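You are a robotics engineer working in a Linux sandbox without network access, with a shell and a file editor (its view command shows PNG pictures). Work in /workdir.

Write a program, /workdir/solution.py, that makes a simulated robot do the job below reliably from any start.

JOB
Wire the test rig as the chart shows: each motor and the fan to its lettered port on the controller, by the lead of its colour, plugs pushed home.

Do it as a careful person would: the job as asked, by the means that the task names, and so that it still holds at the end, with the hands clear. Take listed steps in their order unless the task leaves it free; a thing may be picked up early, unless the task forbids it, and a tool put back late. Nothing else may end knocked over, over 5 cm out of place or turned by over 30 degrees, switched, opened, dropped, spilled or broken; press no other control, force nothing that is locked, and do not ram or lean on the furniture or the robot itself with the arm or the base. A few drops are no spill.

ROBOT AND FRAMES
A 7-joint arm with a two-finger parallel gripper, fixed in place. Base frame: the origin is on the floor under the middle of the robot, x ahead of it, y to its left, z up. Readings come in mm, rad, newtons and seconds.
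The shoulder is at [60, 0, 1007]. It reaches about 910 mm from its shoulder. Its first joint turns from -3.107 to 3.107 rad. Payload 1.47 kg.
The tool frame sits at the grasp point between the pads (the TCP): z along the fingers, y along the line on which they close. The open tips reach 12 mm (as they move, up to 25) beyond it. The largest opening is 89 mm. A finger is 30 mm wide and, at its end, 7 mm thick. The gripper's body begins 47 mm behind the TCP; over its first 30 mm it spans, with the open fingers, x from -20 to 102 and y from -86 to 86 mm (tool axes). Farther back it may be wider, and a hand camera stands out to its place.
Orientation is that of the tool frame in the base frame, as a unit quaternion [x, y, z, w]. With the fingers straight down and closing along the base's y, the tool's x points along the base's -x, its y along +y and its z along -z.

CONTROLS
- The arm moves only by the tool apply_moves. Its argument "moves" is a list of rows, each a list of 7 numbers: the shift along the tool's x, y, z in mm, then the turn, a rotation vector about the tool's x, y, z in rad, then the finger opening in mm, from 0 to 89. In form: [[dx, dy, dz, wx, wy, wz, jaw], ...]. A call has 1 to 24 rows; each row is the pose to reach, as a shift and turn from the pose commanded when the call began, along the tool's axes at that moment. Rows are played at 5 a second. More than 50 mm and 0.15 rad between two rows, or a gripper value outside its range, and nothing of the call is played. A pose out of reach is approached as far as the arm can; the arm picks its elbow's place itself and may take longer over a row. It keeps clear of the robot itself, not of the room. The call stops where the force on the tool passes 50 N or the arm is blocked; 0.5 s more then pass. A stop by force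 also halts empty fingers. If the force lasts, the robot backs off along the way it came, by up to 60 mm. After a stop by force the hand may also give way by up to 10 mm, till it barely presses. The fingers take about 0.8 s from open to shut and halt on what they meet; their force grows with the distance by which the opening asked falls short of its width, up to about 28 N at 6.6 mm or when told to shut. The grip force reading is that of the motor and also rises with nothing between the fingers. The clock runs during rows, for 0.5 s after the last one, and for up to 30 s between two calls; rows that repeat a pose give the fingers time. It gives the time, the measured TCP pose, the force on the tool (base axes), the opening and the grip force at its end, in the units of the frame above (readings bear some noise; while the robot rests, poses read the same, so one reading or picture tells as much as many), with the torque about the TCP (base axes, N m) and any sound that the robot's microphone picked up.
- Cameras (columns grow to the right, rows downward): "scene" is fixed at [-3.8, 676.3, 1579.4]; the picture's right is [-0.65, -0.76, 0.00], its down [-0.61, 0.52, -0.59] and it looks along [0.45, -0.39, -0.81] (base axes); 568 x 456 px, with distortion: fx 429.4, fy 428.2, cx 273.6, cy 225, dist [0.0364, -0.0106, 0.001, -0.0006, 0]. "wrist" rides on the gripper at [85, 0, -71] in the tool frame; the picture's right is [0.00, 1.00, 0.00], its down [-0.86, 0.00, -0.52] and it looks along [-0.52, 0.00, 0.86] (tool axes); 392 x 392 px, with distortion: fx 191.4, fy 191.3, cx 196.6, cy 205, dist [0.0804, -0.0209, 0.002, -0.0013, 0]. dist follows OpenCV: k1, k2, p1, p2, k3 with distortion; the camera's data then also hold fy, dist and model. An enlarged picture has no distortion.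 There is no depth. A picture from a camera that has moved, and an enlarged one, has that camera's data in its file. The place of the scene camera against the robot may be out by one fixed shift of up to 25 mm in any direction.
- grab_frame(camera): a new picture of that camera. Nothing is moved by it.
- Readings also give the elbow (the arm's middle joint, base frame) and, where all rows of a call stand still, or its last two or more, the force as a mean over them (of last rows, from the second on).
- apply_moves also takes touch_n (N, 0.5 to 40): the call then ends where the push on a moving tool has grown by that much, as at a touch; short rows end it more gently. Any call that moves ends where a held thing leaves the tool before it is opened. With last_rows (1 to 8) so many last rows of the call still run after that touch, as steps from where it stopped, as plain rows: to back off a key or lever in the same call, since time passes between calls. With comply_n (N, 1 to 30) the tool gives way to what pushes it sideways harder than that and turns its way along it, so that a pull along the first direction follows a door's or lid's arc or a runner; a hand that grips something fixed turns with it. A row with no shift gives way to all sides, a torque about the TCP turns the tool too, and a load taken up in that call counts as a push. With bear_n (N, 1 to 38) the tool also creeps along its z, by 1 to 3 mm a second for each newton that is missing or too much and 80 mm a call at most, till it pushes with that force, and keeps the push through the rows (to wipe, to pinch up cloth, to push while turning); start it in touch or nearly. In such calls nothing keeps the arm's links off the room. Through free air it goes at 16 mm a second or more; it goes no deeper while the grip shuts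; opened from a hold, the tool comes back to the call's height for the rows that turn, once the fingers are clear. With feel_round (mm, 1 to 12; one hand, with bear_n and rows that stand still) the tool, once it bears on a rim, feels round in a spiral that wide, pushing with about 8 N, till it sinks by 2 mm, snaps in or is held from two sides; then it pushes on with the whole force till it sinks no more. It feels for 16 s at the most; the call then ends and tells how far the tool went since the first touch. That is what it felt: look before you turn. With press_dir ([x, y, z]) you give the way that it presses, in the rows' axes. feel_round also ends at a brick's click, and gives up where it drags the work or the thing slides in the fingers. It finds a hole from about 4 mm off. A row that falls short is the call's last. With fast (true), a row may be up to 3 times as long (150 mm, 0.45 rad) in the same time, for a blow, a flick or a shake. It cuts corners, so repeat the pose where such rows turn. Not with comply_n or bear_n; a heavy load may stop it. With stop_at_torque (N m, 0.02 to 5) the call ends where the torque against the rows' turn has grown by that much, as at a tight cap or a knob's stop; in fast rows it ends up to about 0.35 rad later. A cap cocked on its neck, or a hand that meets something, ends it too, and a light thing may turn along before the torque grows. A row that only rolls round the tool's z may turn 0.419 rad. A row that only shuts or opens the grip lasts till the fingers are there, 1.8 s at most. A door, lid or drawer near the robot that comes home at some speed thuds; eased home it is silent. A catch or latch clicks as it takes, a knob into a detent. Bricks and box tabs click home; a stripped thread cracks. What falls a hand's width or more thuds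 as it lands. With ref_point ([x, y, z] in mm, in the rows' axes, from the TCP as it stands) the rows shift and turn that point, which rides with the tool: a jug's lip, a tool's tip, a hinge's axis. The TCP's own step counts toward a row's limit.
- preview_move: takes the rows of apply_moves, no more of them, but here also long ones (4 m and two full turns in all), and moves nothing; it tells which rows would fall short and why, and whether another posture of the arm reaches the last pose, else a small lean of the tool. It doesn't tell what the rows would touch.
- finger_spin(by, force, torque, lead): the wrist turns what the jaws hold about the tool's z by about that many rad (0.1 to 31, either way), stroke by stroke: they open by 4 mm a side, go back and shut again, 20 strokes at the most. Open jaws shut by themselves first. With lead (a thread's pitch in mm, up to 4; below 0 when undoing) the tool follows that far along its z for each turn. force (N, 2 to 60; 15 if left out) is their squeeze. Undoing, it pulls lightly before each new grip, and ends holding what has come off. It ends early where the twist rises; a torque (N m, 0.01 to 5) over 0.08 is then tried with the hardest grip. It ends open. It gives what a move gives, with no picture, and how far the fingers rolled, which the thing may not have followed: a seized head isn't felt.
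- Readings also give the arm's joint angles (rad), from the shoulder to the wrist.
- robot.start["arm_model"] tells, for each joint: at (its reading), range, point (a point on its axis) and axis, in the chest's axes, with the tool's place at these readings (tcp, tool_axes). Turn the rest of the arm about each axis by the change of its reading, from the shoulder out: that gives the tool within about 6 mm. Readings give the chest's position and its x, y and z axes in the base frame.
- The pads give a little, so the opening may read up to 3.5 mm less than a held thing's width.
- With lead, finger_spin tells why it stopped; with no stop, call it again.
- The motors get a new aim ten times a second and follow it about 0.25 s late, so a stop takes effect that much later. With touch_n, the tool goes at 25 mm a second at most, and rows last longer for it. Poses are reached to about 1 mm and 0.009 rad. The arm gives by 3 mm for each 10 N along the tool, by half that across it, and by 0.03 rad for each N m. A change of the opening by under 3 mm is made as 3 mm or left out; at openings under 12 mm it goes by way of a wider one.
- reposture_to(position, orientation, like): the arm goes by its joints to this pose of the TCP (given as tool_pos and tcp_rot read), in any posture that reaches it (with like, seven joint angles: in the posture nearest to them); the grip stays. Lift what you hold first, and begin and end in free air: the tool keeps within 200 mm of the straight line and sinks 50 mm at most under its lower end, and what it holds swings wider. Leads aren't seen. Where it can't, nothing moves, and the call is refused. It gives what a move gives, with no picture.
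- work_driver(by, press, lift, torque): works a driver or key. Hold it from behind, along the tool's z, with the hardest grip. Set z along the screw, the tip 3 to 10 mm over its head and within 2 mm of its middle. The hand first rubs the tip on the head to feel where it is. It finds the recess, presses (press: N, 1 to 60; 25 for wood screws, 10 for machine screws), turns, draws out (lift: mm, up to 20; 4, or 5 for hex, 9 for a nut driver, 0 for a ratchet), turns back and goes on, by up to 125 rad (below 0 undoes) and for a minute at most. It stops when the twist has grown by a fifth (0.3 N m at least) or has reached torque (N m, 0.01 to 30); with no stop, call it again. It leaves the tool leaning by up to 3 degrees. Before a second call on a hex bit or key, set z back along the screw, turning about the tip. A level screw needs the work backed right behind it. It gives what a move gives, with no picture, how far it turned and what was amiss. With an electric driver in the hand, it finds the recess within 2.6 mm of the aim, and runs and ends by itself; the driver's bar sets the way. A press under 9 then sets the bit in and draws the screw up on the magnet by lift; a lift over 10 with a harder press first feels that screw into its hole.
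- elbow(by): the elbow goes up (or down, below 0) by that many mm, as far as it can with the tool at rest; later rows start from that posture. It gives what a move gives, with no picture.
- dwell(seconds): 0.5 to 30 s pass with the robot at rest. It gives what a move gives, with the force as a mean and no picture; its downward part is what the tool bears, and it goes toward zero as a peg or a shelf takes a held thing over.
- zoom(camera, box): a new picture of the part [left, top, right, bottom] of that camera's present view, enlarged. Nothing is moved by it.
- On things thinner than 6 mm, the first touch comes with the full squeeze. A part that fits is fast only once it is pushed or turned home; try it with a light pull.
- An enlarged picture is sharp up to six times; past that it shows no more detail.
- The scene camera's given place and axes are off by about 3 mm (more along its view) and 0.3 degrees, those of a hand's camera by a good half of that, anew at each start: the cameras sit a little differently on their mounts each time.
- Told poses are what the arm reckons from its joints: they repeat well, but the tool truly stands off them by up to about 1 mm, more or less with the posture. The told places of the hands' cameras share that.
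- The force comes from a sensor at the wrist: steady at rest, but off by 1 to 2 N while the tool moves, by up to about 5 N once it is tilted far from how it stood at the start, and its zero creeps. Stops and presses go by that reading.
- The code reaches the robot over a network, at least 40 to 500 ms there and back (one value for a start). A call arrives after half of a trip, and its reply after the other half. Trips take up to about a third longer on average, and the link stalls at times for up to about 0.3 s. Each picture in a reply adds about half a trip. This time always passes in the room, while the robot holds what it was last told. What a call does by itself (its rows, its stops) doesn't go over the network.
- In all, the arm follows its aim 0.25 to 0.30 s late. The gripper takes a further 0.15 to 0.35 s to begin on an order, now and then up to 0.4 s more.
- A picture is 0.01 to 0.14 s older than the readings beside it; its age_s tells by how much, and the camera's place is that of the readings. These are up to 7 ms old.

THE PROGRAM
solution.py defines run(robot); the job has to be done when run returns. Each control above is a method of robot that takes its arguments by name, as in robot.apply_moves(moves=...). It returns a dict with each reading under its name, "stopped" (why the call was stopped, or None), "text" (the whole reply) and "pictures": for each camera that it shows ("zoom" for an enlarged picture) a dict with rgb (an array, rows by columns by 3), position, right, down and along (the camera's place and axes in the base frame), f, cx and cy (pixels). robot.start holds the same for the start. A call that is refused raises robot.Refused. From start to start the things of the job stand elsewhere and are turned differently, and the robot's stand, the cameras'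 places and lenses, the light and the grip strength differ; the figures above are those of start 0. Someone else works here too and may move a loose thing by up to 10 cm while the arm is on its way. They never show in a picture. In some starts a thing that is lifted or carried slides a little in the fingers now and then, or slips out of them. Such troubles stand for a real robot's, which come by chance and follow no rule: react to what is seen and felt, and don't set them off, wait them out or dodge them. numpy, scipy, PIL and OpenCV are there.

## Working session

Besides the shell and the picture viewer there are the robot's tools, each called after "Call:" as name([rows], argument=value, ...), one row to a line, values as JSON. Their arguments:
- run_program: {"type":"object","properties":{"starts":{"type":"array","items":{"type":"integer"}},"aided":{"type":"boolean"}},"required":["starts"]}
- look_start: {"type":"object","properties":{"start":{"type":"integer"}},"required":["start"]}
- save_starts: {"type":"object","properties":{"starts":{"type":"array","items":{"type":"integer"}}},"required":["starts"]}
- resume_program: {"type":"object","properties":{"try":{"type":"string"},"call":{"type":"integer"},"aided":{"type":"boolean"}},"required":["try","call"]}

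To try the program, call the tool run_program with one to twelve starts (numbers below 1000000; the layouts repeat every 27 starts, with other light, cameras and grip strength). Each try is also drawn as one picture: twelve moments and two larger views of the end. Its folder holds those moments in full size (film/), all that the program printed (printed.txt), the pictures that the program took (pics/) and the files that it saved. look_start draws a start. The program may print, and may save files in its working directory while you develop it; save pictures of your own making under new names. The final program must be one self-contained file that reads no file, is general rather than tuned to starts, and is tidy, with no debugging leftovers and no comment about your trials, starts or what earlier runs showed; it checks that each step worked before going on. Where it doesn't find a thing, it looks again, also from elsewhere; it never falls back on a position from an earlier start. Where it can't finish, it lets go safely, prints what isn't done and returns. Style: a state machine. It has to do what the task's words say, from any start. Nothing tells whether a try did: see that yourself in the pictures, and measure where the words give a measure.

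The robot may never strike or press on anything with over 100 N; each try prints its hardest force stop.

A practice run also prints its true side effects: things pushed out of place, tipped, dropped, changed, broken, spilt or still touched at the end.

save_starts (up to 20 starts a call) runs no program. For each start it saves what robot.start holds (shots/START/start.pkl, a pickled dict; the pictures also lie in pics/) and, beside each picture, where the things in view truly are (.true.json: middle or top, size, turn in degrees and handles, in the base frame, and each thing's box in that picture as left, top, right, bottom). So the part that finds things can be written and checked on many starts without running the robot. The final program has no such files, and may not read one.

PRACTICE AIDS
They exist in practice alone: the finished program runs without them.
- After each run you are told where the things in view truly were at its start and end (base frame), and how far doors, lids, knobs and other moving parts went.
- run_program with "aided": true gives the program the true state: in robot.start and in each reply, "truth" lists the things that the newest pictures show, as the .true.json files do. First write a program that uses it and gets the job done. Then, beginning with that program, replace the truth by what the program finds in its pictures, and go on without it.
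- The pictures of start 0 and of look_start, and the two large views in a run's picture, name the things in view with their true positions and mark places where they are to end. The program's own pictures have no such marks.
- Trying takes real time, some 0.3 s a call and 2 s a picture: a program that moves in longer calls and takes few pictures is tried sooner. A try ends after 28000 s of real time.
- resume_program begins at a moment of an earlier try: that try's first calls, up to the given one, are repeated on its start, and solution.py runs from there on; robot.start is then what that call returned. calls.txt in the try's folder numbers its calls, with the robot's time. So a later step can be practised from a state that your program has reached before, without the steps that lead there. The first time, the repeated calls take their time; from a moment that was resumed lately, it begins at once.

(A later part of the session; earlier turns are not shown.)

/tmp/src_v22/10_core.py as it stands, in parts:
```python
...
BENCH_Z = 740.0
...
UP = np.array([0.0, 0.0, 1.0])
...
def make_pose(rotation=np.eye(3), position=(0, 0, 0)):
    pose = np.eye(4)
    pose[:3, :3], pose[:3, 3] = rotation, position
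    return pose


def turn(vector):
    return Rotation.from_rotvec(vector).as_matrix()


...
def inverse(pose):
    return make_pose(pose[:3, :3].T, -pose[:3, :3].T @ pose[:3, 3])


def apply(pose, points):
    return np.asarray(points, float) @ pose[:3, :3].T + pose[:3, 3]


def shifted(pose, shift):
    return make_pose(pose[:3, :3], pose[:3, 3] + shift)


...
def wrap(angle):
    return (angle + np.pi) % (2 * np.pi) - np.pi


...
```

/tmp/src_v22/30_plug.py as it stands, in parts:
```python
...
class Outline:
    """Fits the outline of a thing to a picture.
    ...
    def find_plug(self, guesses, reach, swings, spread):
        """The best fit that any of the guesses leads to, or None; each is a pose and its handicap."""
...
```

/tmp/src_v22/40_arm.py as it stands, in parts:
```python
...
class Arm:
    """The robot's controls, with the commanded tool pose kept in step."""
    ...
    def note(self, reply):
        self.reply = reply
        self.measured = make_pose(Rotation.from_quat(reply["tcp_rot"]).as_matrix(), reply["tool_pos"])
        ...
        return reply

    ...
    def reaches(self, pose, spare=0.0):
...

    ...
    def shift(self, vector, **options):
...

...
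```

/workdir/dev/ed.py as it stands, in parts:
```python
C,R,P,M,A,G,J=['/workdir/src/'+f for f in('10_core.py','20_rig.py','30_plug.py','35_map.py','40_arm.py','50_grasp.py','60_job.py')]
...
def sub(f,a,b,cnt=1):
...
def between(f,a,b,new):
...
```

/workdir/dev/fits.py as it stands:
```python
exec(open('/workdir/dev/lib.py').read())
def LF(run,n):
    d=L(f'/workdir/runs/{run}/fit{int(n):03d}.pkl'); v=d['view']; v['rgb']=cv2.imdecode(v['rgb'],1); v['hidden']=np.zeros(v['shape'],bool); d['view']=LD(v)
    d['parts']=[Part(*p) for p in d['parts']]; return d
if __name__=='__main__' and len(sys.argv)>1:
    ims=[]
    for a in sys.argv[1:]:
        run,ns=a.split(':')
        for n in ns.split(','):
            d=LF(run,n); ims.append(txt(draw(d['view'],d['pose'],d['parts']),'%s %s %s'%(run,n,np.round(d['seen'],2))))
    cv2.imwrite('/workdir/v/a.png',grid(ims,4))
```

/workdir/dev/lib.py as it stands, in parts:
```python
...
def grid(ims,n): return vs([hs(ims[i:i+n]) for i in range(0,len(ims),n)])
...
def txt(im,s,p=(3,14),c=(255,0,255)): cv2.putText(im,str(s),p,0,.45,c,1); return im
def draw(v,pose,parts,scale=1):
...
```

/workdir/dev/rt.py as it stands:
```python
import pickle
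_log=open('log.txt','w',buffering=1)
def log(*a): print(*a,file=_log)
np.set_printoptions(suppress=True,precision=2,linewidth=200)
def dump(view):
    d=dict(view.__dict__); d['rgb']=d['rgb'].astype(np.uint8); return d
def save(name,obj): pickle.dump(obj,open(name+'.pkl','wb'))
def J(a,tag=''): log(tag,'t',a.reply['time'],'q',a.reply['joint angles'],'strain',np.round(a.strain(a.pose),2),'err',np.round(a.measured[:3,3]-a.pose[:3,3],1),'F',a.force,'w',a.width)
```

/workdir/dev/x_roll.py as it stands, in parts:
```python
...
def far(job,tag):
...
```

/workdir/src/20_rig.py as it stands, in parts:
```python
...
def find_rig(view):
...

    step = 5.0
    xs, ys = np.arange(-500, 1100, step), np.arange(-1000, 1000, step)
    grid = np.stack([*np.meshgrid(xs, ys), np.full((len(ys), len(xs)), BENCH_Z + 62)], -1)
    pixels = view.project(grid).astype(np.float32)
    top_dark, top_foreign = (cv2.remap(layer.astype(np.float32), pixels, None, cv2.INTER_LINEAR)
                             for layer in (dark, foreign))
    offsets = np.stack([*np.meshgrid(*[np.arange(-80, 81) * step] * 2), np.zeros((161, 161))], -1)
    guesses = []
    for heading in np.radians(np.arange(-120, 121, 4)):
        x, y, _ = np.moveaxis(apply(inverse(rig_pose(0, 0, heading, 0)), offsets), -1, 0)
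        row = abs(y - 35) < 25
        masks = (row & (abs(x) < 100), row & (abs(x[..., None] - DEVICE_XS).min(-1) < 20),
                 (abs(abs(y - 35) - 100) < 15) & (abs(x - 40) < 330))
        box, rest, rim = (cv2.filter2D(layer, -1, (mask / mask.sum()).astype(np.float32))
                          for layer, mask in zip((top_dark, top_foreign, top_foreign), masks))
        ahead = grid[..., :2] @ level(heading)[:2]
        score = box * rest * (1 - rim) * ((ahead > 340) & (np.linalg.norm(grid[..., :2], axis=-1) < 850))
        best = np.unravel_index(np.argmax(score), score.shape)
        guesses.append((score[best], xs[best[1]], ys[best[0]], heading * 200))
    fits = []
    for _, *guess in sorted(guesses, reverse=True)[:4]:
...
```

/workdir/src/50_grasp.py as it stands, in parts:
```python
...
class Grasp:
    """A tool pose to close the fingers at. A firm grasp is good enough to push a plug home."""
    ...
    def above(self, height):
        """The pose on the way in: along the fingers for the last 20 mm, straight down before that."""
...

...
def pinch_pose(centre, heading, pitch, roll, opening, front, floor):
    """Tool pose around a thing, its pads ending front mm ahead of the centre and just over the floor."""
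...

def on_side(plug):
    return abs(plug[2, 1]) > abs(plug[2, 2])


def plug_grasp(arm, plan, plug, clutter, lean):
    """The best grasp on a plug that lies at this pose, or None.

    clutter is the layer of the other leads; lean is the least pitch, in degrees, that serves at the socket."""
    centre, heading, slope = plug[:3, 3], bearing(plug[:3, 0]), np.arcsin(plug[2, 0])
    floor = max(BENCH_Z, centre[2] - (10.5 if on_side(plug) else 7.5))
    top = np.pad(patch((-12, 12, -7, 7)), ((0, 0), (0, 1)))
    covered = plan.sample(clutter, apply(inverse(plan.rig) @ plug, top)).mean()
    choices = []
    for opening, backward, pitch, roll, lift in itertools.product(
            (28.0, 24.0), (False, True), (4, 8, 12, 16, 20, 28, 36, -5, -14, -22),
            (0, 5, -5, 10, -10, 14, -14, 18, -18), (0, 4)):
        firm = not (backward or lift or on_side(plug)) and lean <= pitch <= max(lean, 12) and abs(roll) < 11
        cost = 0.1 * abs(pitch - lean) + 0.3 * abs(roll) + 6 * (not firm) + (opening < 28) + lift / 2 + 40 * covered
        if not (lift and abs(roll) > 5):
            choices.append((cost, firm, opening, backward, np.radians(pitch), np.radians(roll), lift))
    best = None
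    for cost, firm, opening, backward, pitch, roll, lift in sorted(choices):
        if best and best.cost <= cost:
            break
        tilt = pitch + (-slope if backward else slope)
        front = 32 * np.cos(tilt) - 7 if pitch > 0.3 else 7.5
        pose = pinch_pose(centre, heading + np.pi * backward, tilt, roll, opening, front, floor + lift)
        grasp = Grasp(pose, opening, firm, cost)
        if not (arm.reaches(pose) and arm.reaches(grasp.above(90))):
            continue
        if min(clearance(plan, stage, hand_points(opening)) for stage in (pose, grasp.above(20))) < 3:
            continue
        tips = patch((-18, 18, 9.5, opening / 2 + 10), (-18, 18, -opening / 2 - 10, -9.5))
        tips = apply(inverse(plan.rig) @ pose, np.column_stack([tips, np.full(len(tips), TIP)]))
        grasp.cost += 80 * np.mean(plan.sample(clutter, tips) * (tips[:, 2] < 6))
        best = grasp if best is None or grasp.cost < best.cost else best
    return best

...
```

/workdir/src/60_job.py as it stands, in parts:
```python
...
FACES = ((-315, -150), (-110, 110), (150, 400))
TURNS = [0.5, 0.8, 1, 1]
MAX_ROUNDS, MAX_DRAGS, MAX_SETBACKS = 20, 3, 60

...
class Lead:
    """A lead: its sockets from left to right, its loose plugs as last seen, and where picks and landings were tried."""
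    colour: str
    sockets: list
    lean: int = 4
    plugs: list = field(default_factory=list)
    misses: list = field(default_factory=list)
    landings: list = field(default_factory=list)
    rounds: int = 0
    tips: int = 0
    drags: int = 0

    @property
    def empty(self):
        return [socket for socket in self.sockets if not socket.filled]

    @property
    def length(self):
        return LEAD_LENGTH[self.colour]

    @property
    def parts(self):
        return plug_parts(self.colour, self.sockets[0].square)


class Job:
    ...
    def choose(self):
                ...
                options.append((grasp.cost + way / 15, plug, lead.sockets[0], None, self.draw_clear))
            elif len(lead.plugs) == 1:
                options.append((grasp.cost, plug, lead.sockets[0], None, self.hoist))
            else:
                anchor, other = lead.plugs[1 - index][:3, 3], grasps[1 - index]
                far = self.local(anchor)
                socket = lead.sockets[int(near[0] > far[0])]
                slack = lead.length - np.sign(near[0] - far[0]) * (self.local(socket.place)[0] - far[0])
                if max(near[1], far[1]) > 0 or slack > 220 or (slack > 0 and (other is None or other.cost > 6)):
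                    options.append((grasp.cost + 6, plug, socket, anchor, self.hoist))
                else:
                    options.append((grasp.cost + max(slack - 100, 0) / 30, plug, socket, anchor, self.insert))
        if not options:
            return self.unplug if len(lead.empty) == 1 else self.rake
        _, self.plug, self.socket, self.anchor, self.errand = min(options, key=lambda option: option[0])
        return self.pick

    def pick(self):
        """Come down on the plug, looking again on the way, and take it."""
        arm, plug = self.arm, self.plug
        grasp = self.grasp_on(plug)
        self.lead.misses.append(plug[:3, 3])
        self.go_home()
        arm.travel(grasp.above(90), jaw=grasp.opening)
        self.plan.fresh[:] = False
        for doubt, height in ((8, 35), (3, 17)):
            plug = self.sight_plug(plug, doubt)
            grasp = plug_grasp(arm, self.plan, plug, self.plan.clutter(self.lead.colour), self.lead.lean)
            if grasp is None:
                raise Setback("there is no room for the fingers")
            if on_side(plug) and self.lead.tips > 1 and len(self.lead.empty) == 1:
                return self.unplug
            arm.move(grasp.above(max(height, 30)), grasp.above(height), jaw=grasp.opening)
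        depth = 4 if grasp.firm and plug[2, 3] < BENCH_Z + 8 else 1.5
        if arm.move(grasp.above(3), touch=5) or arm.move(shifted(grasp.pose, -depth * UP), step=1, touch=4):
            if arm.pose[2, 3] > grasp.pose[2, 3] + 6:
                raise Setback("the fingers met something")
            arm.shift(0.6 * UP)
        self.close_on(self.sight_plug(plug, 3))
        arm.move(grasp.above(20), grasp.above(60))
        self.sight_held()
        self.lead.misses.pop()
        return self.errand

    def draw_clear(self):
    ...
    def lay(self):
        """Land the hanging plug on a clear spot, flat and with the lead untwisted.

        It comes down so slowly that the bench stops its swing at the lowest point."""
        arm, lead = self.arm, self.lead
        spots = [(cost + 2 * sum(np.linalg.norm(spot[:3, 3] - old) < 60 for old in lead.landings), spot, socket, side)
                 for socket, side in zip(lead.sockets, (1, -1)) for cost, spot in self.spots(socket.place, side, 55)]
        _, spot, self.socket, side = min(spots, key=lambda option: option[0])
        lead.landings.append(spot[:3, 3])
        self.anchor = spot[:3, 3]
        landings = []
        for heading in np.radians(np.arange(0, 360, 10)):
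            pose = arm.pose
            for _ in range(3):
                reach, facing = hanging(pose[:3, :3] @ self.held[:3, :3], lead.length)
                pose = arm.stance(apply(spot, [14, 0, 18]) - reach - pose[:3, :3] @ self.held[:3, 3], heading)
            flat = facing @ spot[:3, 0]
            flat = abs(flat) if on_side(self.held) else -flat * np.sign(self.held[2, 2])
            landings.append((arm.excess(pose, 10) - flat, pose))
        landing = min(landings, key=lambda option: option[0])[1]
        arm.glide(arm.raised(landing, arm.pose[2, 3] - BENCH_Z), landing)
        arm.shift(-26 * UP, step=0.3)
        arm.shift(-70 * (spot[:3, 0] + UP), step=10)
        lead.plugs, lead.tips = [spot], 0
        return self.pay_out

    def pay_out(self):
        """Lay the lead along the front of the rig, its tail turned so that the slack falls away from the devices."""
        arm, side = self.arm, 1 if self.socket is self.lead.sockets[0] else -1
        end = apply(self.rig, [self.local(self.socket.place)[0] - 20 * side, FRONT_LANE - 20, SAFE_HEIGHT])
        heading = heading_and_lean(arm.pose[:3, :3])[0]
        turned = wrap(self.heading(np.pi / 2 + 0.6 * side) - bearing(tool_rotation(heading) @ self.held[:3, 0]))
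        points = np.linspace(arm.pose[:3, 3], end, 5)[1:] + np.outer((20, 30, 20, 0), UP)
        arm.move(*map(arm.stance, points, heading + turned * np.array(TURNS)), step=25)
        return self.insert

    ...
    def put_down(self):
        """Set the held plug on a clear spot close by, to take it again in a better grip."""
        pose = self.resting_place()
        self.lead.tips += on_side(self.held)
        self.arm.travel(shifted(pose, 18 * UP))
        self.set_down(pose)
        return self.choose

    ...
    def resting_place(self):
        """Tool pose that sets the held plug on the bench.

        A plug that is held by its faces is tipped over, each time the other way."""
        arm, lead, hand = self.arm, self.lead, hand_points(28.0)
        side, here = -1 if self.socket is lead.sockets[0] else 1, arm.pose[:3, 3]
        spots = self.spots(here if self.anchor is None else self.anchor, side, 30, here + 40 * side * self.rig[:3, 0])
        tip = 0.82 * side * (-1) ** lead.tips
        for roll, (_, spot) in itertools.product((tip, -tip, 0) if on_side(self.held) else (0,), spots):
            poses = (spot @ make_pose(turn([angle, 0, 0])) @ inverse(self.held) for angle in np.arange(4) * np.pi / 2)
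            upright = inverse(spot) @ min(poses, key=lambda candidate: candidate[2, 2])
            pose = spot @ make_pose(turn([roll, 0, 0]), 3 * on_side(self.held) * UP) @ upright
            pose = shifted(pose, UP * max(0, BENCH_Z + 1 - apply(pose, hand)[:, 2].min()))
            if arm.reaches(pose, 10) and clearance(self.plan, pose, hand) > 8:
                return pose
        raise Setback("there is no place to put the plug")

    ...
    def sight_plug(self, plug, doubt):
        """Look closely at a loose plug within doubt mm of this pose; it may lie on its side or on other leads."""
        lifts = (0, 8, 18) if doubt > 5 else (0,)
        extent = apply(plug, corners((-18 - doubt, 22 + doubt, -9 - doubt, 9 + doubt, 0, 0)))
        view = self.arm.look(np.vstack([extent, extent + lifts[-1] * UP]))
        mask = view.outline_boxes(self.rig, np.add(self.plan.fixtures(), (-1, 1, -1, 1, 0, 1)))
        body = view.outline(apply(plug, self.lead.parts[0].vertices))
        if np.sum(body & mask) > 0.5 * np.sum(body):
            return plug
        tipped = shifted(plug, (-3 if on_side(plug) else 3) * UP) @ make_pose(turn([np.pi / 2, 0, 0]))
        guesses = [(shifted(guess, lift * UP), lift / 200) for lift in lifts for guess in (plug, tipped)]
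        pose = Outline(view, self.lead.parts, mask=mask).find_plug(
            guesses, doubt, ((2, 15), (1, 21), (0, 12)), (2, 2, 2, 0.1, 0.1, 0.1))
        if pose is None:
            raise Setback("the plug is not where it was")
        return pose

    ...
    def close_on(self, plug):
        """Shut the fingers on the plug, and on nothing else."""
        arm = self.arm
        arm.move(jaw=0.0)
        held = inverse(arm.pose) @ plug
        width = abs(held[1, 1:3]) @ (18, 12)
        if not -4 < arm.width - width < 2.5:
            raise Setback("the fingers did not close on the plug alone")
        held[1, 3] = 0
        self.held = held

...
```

View /workdir/runs/027_start23/pics/000_scene.png

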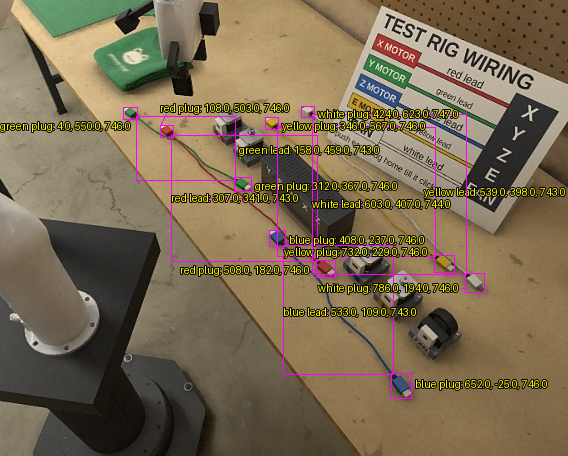

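```bash
cd /workdir; ls runs/025_start77/pics | tail -30; python3 - <<'E'
import json
T=json.load(open('shots/23/pics/000_scene.true.json'))
T=T['things'] if isinstance(T,dict) else T
for t in T:
    if 'chart' in t['name'] or 'white' in t['name']: print(t)
E
```

```text
081_zoom.json
081_zoom.png
086_zoom.json
086_zoom.png
088_zoom.json
088_zoom.png
094_zoom.json
094_zoom.png
098_zoom.json
098_zoom.png
105_scene.json
105_scene.png
113_scene.json
113_scene.png
121_scene.json
121_scene.png
129_scene.json
129_scene.png
137_scene.json
137_scene.png
145_scene.json
145_scene.png
153_scene.json
153_scene.png
160_scene.json
160_scene.png
161_wrist.json
161_wrist.png
162_scene.json
162_scene.png
{'name': 'white lead', 'centre': [603.0, 407.0, 744.0], 'corners': [[774.0, 208.0, 746.0], [774.0, 208.0, 746.0], [439.0, 610.0, 749.0], [439.0, 610.0, 749.0]], 'top_z': 751.0, 'box': [312, 114, 466, 274]}
{'name': 'white plug', 'centre': [424.0, 623.0, 747.0], 'size': [18.0, 12.0, 43.0], 'yaw': 47.0, 'tilt': 84, 'foot_top_z': [739.0, 755.0], 'box': [301, 106, 314, 117]}
{'name': 'white plug', 'centre': [786.0, 194.0, 746.0], 'size': [18.0, 12.0, 43.0], 'yaw': -139.0, 'tilt': 90, 'foot_top_z': [740.0, 752.0], 'box': [465, 273, 484, 292]}
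```

View /workdir/runs/025_start77/plan00.jpg

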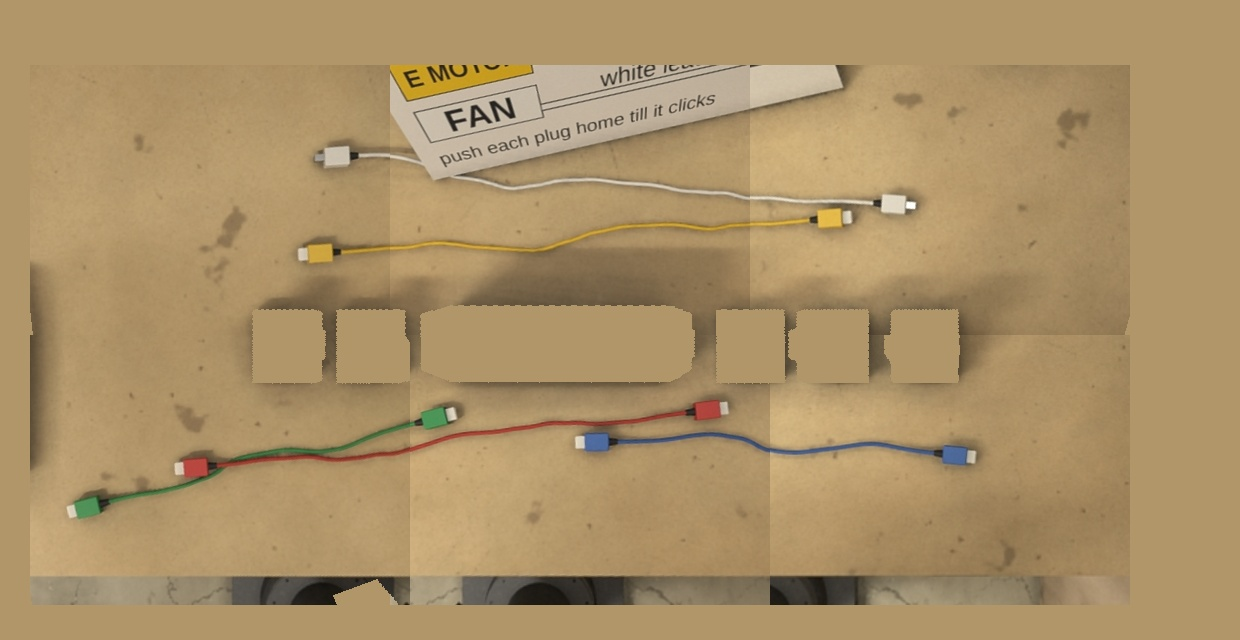

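```bash
cd /workdir; rm -rf /tmp/src_v26; cp -r src /tmp/src_v26; cat dev/ed.py; cat dev/build.sh; cat dev/lib.py | head -40; python3 - <<'E'
import cv2,numpy as np
ims=[cv2.resize(cv2.imread(f'runs/025_start77/pics/{n}.png'),None,fx=1.4,fy=1.4) for n in('105_scene','162_scene')]
w=cv2.resize(cv2.imread('runs/025_start77/pics/161_wrist.png'),(ims[0].shape[0],)*2)
cv2.imwrite('v/a.png',np.hstack([ims[1],w]))
E
```

```text
C,R,P,M,A,G,J=['/workdir/src/'+f for f in('10_core.py','20_rig.py','30_plug.py','35_map.py','40_arm.py','50_grasp.py','60_job.py')]
T='/workdir/dev/trace.py'
def sub(f,a,b,cnt=1):
    s=open(f).read(); assert s.count(a)>=1,(f,a); open(f,'w').write(s.replace(a,b) if cnt==0 else s.replace(a,b,cnt))
def between(f,a,b,new):
    s=open(f).read(); i=s.index(a); j=s.index(b,i) if b else len(s); open(f,'w').write(s[:i]+new+s[j:])
#!/bin/bash
cd /workdir; cat src/*.py > solution.py
for f in "$@"; do echo >> solution.py; cat $f >> solution.py; done
python3 -c "import ast;ast.parse(open('/workdir/solution.py').read())"
import glob,sys,pickle,json,time,os
for _f in sorted(glob.glob('/workdir/src/*.py')): exec(compile(open(_f).read(),_f,'exec'))
sys.path.insert(0,'/workdir/dev')
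def hs(ims):
    h=max(i.shape[0] for i in ims); return np.hstack([np.pad(i,((0,h-i.shape[0]),(0,4),(0,0))) for i in ims])
def vs(ims):
    w=max(i.shape[1] for i in ims); return np.vstack([np.pad(i,((0,4),(0,w-i.shape[1]),(0,0))) for i in ims])
def grid(ims,n): return vs([hs(ims[i:i+n]) for i in range(0,len(ims),n)])
def bgr(rgb): return np.ascontiguousarray(np.clip(rgb,0,255).astype(np.uint8)[...,::-1])
def LV(p):
    c=json.load(open(p[:-4]+'.json')); c['rgb']=cv2.imread(p)[...,::-1].copy(); return View(c)
def L(p): return pickle.load(open(p,'rb'))
def LD(d):
    v=View.__new__(View); v.__dict__.update(d); v.rgb=v.rgb.astype(np.float32); return v
def txt(im,s,p=(3,14),c=(255,0,255)): cv2.putText(im,str(s),p,0,.45,c,1); return im
def draw(v,pose,parts,scale=1):
    im=cv2.resize(bgr(v.rgb),None,fx=scale,fy=scale,interpolation=cv2.INTER_CUBIC)
    for p in parts:
        pts=p.contour(apply(inverse(pose),v.origin))[:,:3]
        for q in (v.project(apply(pose,pts))+.5)*scale-.5: cv2.circle(im,tuple(np.round(q*16).astype(int).tolist()),16,(255,255,0),-1,cv2.LINE_AA,4)
    return im
np.set_printoptions(suppress=True,precision=2,linewidth=200)
```

View /workdir/v/a.png

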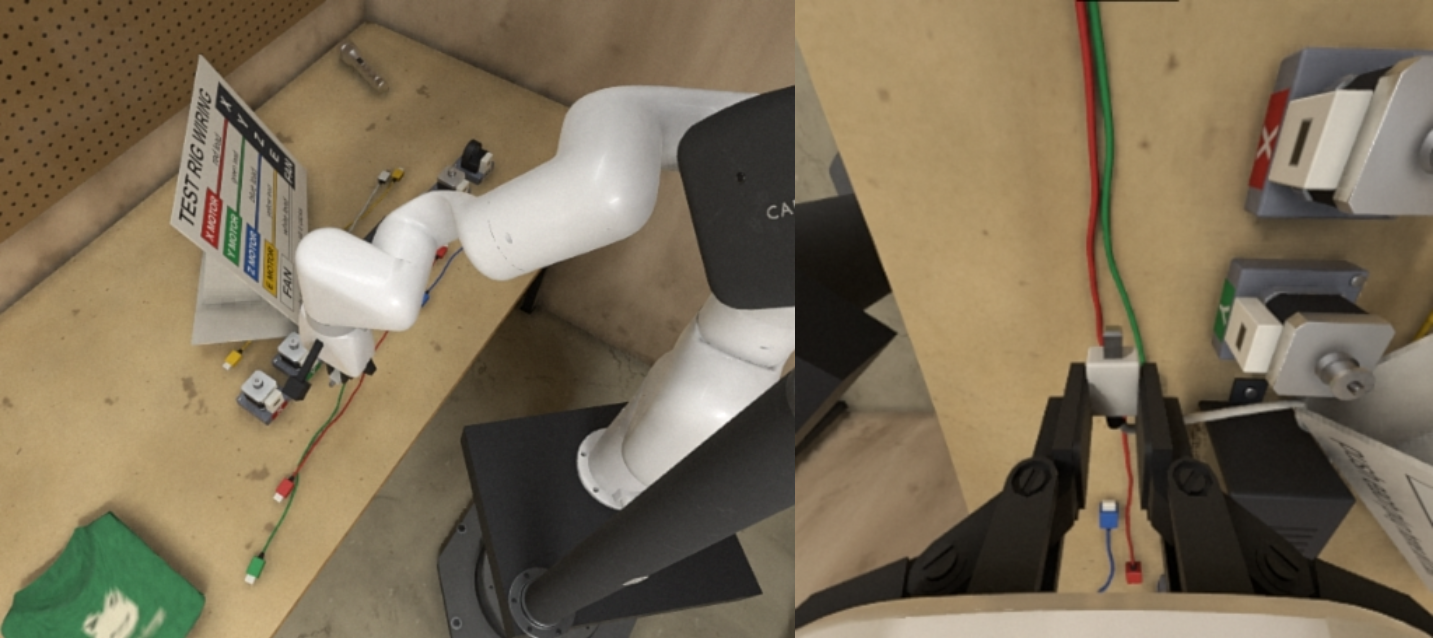

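```bash
cd /workdir; python3 - <<'E'
exec(open('dev/ed.py').read())
sub(G,'''def on_side(plug):
    return abs(plug[2, 1]) > abs(plug[2, 2])
''','''def on_side(plug):
    return abs(plug[2, 1]) > abs(plug[2, 2])


def half_height(plug):
    return abs(plug[2, 1:3]) @ (9, 6)


def askew(plug):
    """The roll of a plug that a twist in its lead holds up on one edge; nought if it lies on a face or a flank."""
    roll = wrap(4 * np.arctan2(plug[2, 1], plug[2, 2])) / 4
    return roll * (abs(roll) > 0.15)
''')
sub(G,'''    floor = max(BENCH_Z, centre[2] - (10.5 if on_side(plug) else 7.5))
''','''    floor, skew = max(BENCH_Z, centre[2] - half_height(plug) - 1.5), np.clip(askew(plug), -0.52, 0.52)
''')
sub(G,'''        pose = pinch_pose(centre, heading + np.pi * backward, tilt, roll, opening, front, floor + lift)
        grasp = Grasp(pose, opening, firm, cost)
        if not (arm.reaches(pose) and arm.reaches(grasp.above(90))):
''','''        roll += -skew if backward else skew
        pose = pinch_pose(centre, heading + np.pi * backward, tilt, roll, opening, front, floor + lift)
        shallow = max(0, apply(inverse(pose), centre)[2] - 25.5)
        grasp = Grasp(pose, opening, firm, cost + 2 * shallow * bool(skew))
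        if abs(roll) > 0.6 or not (arm.reaches(pose) and arm.reaches(grasp.above(90))):
''')
sub(J,'''        tipped = shifted(plug, (-3 if on_side(plug) else 3) * UP) @ make_pose(turn([np.pi / 2, 0, 0]))
        guesses = [(shifted(guess, lift * UP), lift / 200) for lift in lifts for guess in (plug, tipped)]
''','''        guesses = []
        for rolls, handicap in (((0, 90), 0), ((30, -30, 60, -60), 0.1)):
            for lift, roll in itertools.product(lifts[:2 if handicap else 3], np.radians(rolls)):
                guess = plug @ make_pose(turn([roll, 0, 0]))
                guesses.append((shifted(guess, UP * (lift + half_height(guess) - half_height(plug))), handicap + lift / 200))
''')
sub(J,'''        width = abs(held[1, 1:3]) @ (18, 12)
        if not -4 < arm.width - width < 2.5:
''','''        if not (8 if on_side(held) else 14) < arm.width < abs(held[1, 1:3]) @ (18, 12) + 2.5:
''')
E
cat > dev/t_edge.py <<'E'
exec(open('/workdir/dev/fits.py').read().split("if __name__")[0])
def guesses_for(plug,doubt):
    lifts=(0,8,18) if doubt>5 else (0,)
    guesses=[]
    for rolls, handicap in (((0, 90), 0), ((30, -30, 60, -60), 0.1)):
        for lift, roll in itertools.product(lifts[:2 if handicap else 3], np.radians(rolls)):
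            guess = plug @ make_pose(turn([roll, 0, 0]))
            guesses.append((shifted(guess, UP * (lift + half_height(guess) - half_height(plug))), handicap + lift / 200))
    return guesses
def one(a):
    run,n=a; d=LF(run,n)
    if d['screens'] or len(d['parts'])==1: return None
    v=d['view']; mask=np.unpackbits(d['mask'])[:v.shape[0]*v.shape[1]].reshape(v.shape)
    o=Outline(v,d['parts'],mask=mask); ms=[]; f=o.fit_plug
    o.fit_plug=lambda *a:(ms.append(f(*a)),ms[-1])[1]
    t=time.time(); p=o.find_plug(guesses_for(d['guess'],d['args'][0]),*d['args']); t=time.time()-t
    m=[r[1] for r in ms if r[0] is p]
    rl=lambda p:(np.degrees(np.arctan2(p[2,1],p[2,2]))+90)%180-90
    s='%s %d old %.2f r%.0f new %s t%.1f'%(run[4:],n,d['seen'],rl(d['pose']),'None' if p is None else '%.2f r%.0f z%.1f'%(m[0],rl(p),p[2,3]-740),t)
    changed=(p is None)!=(d['seen']<=.63) or p is not None and abs((rl(p)-rl(d['pose'])+90)%180-90)>8
    return s,changed,txt(draw(v,d['pose'] if p is None else p,d['parts']),s) if changed or p is None else None
if __name__=='__main__':
    import multiprocessing as mp,re
    jobs=[]
    for f in sorted(sum((glob.glob('/workdir/runs/%s*/log.txt'%r) for r in sys.argv[1:]),[])):
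        for n,m in re.findall(r'fit(\d+) look ([\d.]+)',open(f).read()):
            if float(m)<.8: jobs.append((f.split('/')[-2],int(n)))
    print(len(jobs))
    with mp.Pool(os.cpu_count()) as P: R=[r for r in P.map(one,jobs) if r]
    for s,c,im in R:
        if im is not None: print(s)
    ims=[im for s,c,im in R if im is not None]
    cv2.imwrite('/workdir/v/a.png',cv2.resize(grid(ims[:30],6),None,fx=.7,fy=.7,interpolation=cv2.INTER_AREA))
E
nproc; OMP_NUM_THREADS=1 timeout 550 python3 dev/t_edge.py 022 023 024
```

```text
2
31
start50 62 old 0.52 r-4 new None t2.9
start50 63 old 0.54 r-7 new None t2.8
start50 64 old 0.59 r-4 new None t2.7
start77 36 old 0.49 r23 new 0.84 r-21 z8.8 t0.9
start77 37 old 0.61 r-90 new 0.86 r-47 z9.2 t2.2
start77 38 old 0.58 r-10 new 0.82 r-47 z9.0 t3.0
start77 43 old 0.60 r-90 new 0.95 r-47 z8.9 t1.7
start77 44 old 0.58 r89 new 0.94 r-47 z8.8 t1.5
start77 65 old 0.53 r1 new None t2.9
start77 66 old 0.56 r2 new None t2.8
start77 67 old 0.55 r2 new None t2.9
start77 78 old 0.09 r89 new None t2.9
start77 79 old 0.64 r17 new 0.95 r-44 z8.6 t1.7
start77 80 old 0.51 r19 new 0.99 r-43 z8.8 t0.9
start77 85 old 0.53 r71 new 0.84 r47 z13.8 t3.0
start77 86 old 0.51 r6 new 0.80 r46 z13.1 t3.0
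start77 87 old 0.47 r5 new 0.79 r46 z12.9 t3.0
start77 102 old 0.00 r0 new None t2.8
```

View /workdir/v/a.png

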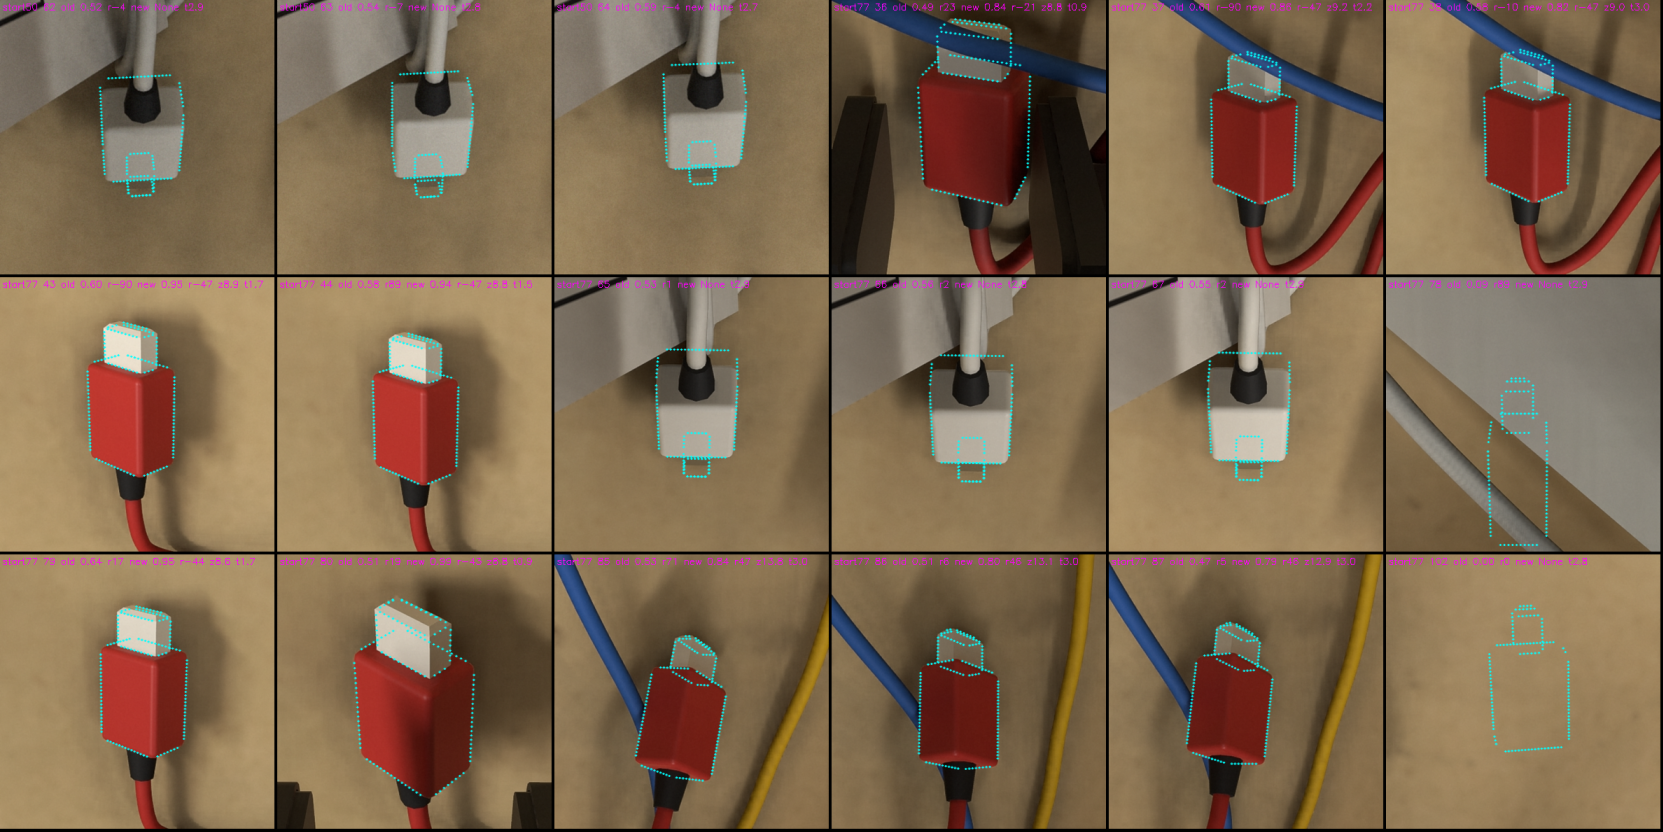

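```bash
cd /workdir; dev/brief.sh 024_start77 | cut -c1-260 | head -60
```

```text
== 024_start77
FIND_RIG CALIBRATE READ_RIG SURVEY
92 01 green n2 (-472 -126 h-168) 0.0 firm to -189 RELAY HOIST spot(50 -130) HIT
177 02 green n1 (76 -126 h18) 0.0 firm to -79 HIT
221 03 blue n2 (36 -62 h180) 3.0 firm to 80 HIT
274 04 blue n1 (358 -84 h18) 1.2 firm to 190 HIT
322 05 red n2 (-336 -84 h162) 0.0 firm to -274 HIT
374 06 red n1 (138 -32 h12) 7.5 weak to 39 UNHOOK PUT_DOWN
414 07 red n1 (40 -84 h12) 0.0 firm to 39 <'the plug is not where it was')> RECOVER LET_GO
440 08 red n1 (42 -82 h12) 4.0 firm to 39 <'the plug is not where it was')> RECOVER LET_GO
456 09 red n1 (42 -82 h12) 8.0 firm to 39 <'the plug is not where it was')> RECOVER LET_GO
471 10 red n1  UNPLUG <489.1 ['heard: pop']> HOIST spot(-360 -100) HIT
558 11 red n1 (-358 -116 h138) 0.0 firm to -274 <'the plug is not where it was')> RECOVER LET_GO
576 12 red n1 (-358 -116 h138) 4.0 firm to -274 <'the plug is not where it was')> RECOVER LET_GO
590 13 yellow n2 (-240 128 h180) 0.0 firm to -40 RELAY HOIST spot(360 -100) HIT
694 14 yellow n1 (368 -110 h18) 0.0 firm to 274 HIT
743 15 white n2 (-224 222 h180) 0.8 firm to 0 SNAG DRAW_CLEAR
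796 16 white n2 (-250 122 h-162) 0.0 firm to 0 SNAG DRAW_CLEAR
850 17 white n2 (-230 132 h-168) 6.0 weak to 0 SNAG <'the plug is not where it was')> RECOVER LET_GO
883 18 white n2 (-230 134 h-168) 10.0 weak to 0 SNAG <'the plug is not where it was')> RECOVER LET_GO
916 19 white n2 (-230 132 h-168) 14.0 weak to 0 SNAG <'the plug is not where it was')> RECOVER LET_GO
950 20 white n2 (248 178 h6) 0.0 firm to 0 SNAG DRAW_CLEAR
999 21 white n2 (244 116 h-0) 0.0 firm to 364 RELAY HOIST spot(430 -100) HIT
1124 22 white n1 (338 -62 h138) 0.0 firm to 364 <'the plug is not where it was')> RECOVER LET_GO
1142 23 red n1 (-358 -116 h138) 8.0 firm to -274 <'the plug is not where it was')> RECOVER LET_GO
1163 24 red n1  UNPLUG <1180.1 ['heard: pop']> HOIST spot(120 -100) HIT
1250 25 red n1 (160 -122 h36) 5.9 firm to 39 <'the plug is not where it was')> RECOVER LET_GO
1267 26 red n1 (160 -124 h24) 9.0 firm to 39 <'the plug is not where it was')> RECOVER LET_GO
1282 27 red n1 (160 -124 h30) 12.3 firm to 39 <'the plug is not where it was')> RECOVER LET_GO
1298 28 red n1  UNPLUG <1314.9 ['heard: pop']> HOIST spot(-300 -100) HIT
1384 29 red n1 (-306 -110 h126) 0.3 firm to -274 w12.0 PUT_DOWN
1422 30 red n1 (-354 -88 h156) 0.0 firm to -274 w12.0 PUT_DOWN
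1460 31 white n0  UNPLUG <1495.3 ['heard: pop']> HOIST <1501.0 stopped in row 14: the held thing left the tool; the commanded pose is no> <'stopped in row 14: the held thing left the tool; the commanded pose is now the > RECOVER LET_GO
1504 32 white n1 (-10 242 h-150) 3.0 firm to 0 RELAY <'the plug is not where it was')> RECOVER LET_GO FINISH
```

```bash
cd /workdir; python3 - <<'E'
exec(open('dev/ed.py').read())
between(G,'def on_side(plug):','def plug_grasp','''def on_side(plug):
    return abs(plug[2, 1]) > 1.7 * abs(plug[2, 2])


def half_height(plug):
    return abs(plug[2, 1:3]) @ (9, 6)


def askew(plug):
    """The roll of a plug that a twist in its lead holds up on one edge; nought if it lies on a face or a flank."""
    roll = wrap(2 * np.arctan2(plug[2, 1], plug[2, 2]) + np.pi * on_side(plug)) / 2
    return roll * (abs(roll) > 0.15)


''')
sub(J,'''            if on_side(plug) and self.lead.tips > 1 and len(self.lead.empty) == 1:
''','''            rolled = abs(plug[2, 1]) > 0.5
            if rolled and self.lead.rolls > 1 and len(self.lead.empty) == 1:
''')
sub(J,'''        self.lead.misses.pop()
''','''        self.lead.misses.pop()
        self.lead.rolls += rolled
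''')
sub(J,'''        self.lead.tips += on_side(self.held)
''','')
sub(J,'tip = 0.82 * side * (-1) ** lead.tips','tip = -0.95 * side * (-1) ** lead.rolls')
sub(J,'lead.plugs, lead.tips = [spot], 0','lead.plugs, lead.rolls = [spot], 0')
sub(J,'    tips: int = 0','    rolls: int = 0')
sub(J,'''                if max(near[1], far[1]) > 0 or slack > 220 or (slack > 0 and (other is None or other.cost > 6)):
''','''                awkward = slack > 0 and (other is None or other.cost > 6)
                if awkward or max(near[1], far[1]) > 0 or slack > 220 or lead.rolls > 1:
''')
sub(J,'TURNS = [0.5, 0.8, 1, 1]\n','')
sub(J,'np.array(TURNS)','np.array([0.3, 0.6, 1, 1])')
E
grep -n "tips" src/60_job.py; tail -8 runs/025_start77/calls.txt | cut -c1-150; python3 - <<'E'
import pickle,numpy as np
d=pickle.load(open('/workdir/runs/025_start77/state2.pkl','rb'))
open('/workdir/dev/x_pull.py','w').write('''RIG=np.array(%s); HELD=np.array(%s)
def run(robot):
    r=robot.grab_frame(camera='wrist'); st=dict(robot.start); st.update(r); 
    arm=Arm.__new__(Arm); arm.robot=robot; arm.popped=False; arm.shoulder=np.array([60,0,1007.]); arm.note(robot.dwell(seconds=.5)); arm.pose=arm.measured; arm.jaw=0.0
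    loc=lambda p:apply(inverse(RIG),p)
    def F(tag):
        r=robot.dwell(seconds=1); arm.note(r); log(tag,np.round(loc(arm.pose[:3,3])),'F',np.round(arm.force@RIG[:3,:3],2),'w',arm.width,[ (t['name'],np.round(loc(t['centre'])),t.get('yaw'),t.get('tilt')) for t in r.get('truth',[]) if 'chart' in t['name']])
    F('start')
    for k in range(24):
        arm.shift(RIG[:3,:3]@([-6,-6,-3] if k<12 else [-10,-2,0]),step=5); F('step')
        if np.linalg.norm(arm.force)>32: break
        if k%%4==3: robot.grab_frame(camera='scene')
    robot.grab_frame(camera='scene');robot.grab_frame(camera='wrist')
'''%(d['rig'].tolist(),d['held'].tolist()))
E
dev/build.sh dev/rt.py dev/x_pull.py
```

```text
330:                tips = apply(pose, corners((-16, 16, -7, 7, TIP, TIP)))
331:                offset = apply(self.rig, point) - tips.mean(0)
332:                pose = shifted(pose, offset * (1, 1, 0) - way * (8 + np.ptp(tips @ way) / 2))
129 192.1 s dwell
130 193.5 s apply_moves
131 195.4 s dwell
132 196.7 s apply_moves
133 198.6 s dwell
134 198.9 s grab_frame
135 199.5 s grab_frame
136 200.1 s grab_frame
```

Call:
resume_program(try="025_start77", call=133, aided=true)

```text
start 77: the program ran to its end; ended at 287 s after 59 calls; force stops 0; side effects: wi white lead a is still touched; picture: runs/028_start77/film.png
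truly, at the start (base frame, mm): red lead middle [307.0, 341.0, 743.0]; red plug middle [108.0, 503.0, 746.0], turned 50.0 degrees; red plug middle [508.0, 182.0, 746.0], turned -128.0 degrees; green lead middle [158.0, 459.0, 743.0]; green plug middle [4.0, 550.0, 746.0], turned 59.0 degrees; green plug middle [312.0, 367.0, 746.0], turned -121.0 degrees; blue lead middle [533.0, 109.0, 743.0]; blue plug middle [408.0, 237.0, 746.0], turned 46.0 degrees; blue plug middle [652.0, -25.0, 746.0], turned -141.0 degrees; yellow lead middle [539.0, 398.0, 743.0]; yellow plug middle [346.0, 567.0, 746.0], turned 49.0 degrees; yellow plug middle [732.0, 229.0, 746.0], turned -131.0 degrees; white lead middle [603.0, 407.0, 744.0]; white plug middle [424.0, 623.0, 747.0], turned 47.0 degrees; white plug middle [786.0, 194.0, 746.0], turned -139.0 degrees
truly, at the end (base frame, mm): red lead middle [307.0, 341.0, 743.0]; red plug middle [108.0, 503.0, 746.0], turned 50.0 degrees; red plug middle [508.0, 182.0, 746.0], turned -128.0 degrees; green lead middle [158.0, 459.0, 743.0]; green plug middle [4.0, 550.0, 746.0], turned 59.0 degrees; blue lead middle [533.0, 109.0, 743.0]; blue plug middle [408.0, 237.0, 746.0], turned 46.0 degrees; yellow lead middle [527.0, 400.0, 742.0]; yellow plug middle [338.0, 574.0, 746.0], turned 47.0 degrees; yellow plug middle [715.0, 228.0, 746.0], turned -128.0 degrees; white lead middle [292.0, 440.0, 760.0]; white plug middle [32.0, 469.0, 794.0], turned 47.0 degrees; white plug middle [565.0, 396.0, 746.0], turned -111.0 degrees; folded green t-shirt middle [-13.0, 751.0, 771.0], turned -44.0 degrees; folded green t-shirt middle [-14.0, 756.0, 750.0], turned -46.0 degrees
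```

```bash
cd /workdir; cat runs/028_start77/log.txt | cut -c1-200; python3 - <<'E'
import cv2,numpy as np,glob
fs=sorted(glob.glob('runs/028_start77/pics/*scene.png'))[-7:]
ims=[cv2.imread(f)[20:380,90:450] for f in fs]+[cv2.resize(cv2.imread(sorted(glob.glob('runs/028_start77/pics/*wrist.png'))[-1]),(360,360))]
cv2.imwrite('v/a.png',np.vstack([np.hstack(ims[:4]),np.hstack(ims[4:])]))
E
```

```text
start [-190.  -67.  111.] F [ 1.27  7.92 -3.  ] w 18.0 [('wiring chart', array([-49., 251., 156.]), -4.0, 7)]
step [-196.  -73.  108.] F [ 1.98  9.05 -2.8 ] w 18.0 [('wiring chart', array([-49., 251., 156.]), -4.0, 7)]
step [-202.  -79.  105.] F [ 3.67 13.01 -3.9 ] w 18.0 [('wiring chart', array([-49., 251., 156.]), -4.0, 7)]
step [-208.  -85.  102.] F [ 2.82  9.62 -2.4 ] w 18.0 [('wiring chart', array([-49., 251., 156.]), -4.0, 7)]
step [-214.  -91.   99.] F [ 5.65 16.83 -4.  ] w 18.0 [('wiring chart', array([-50., 251., 156.]), -4.0, 7)]
step [-220.  -97.   96.] F [ 6.5 17.4 -3.4] w 18.0 [('wiring chart', array([-50., 251., 156.]), -4.0, 7)]
step [-226. -103.   93.] F [-0.07 -0.07  0.1 ] w 18.0 [('wiring chart', array([-53., 248., 147.]), -4.0, 4)]
step [-232. -109.   90.] F [0.14 0.   0.3 ] w 18.0 [('wiring chart', array([-53., 248., 147.]), -4.0, 4)]
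step [-238. -115.   87.] F [-0.21  0.07  0.2 ] w 18.0 [('wiring chart', array([-53., 248., 147.]), -4.0, 4)]
step [-244. -121.   84.] F [0.07 0.07 0.3 ] w 18.0 []
step [-250. -127.   81.] F [0.07 0.21 0.3 ] w 18.0 []
step [-256. -133.   78.] F [ 0.21  0.21 -0.1 ] w 18.0 []
step [-262. -139.   75.] F [0.07 0.21 0.4 ] w 18.0 []
step [-272. -141.   75.] F [0.21 0.35 0.2 ] w 18.0 []
step [-282. -143.   75.] F [0.07 0.07 0.3 ] w 18.0 []
step [-292. -145.   75.] F [ 0.21 -0.07  0.1 ] w 18.0 []
step [-302. -147.   75.] F [0.21 0.35 0.3 ] w 18.0 []
step [-312. -149.   75.] F [0.28 0.14 0.2 ] w 18.0 []
step [-322. -151.   75.] F [0.14 0.14 0.2 ] w 18.0 []
step [-332. -153.   75.] F [0.14 0.14 0.1 ] w 18.0 []
step [-342. -155.   75.] F [0.49 0.07 0.1 ] w 18.0 []
step [-352. -157.   75.] F [0.28 0.14 0.2 ] w 18.0 []
step [-362. -159.   75.] F [0.35 0.07 0.2 ] w 18.0 []
step [-372. -161.   75.] F [ 0.42 -0.14  0.3 ] w 18.0 []
step [-382. -163.   75.] F [0.28 0.   0.2 ] w 18.0 []
```

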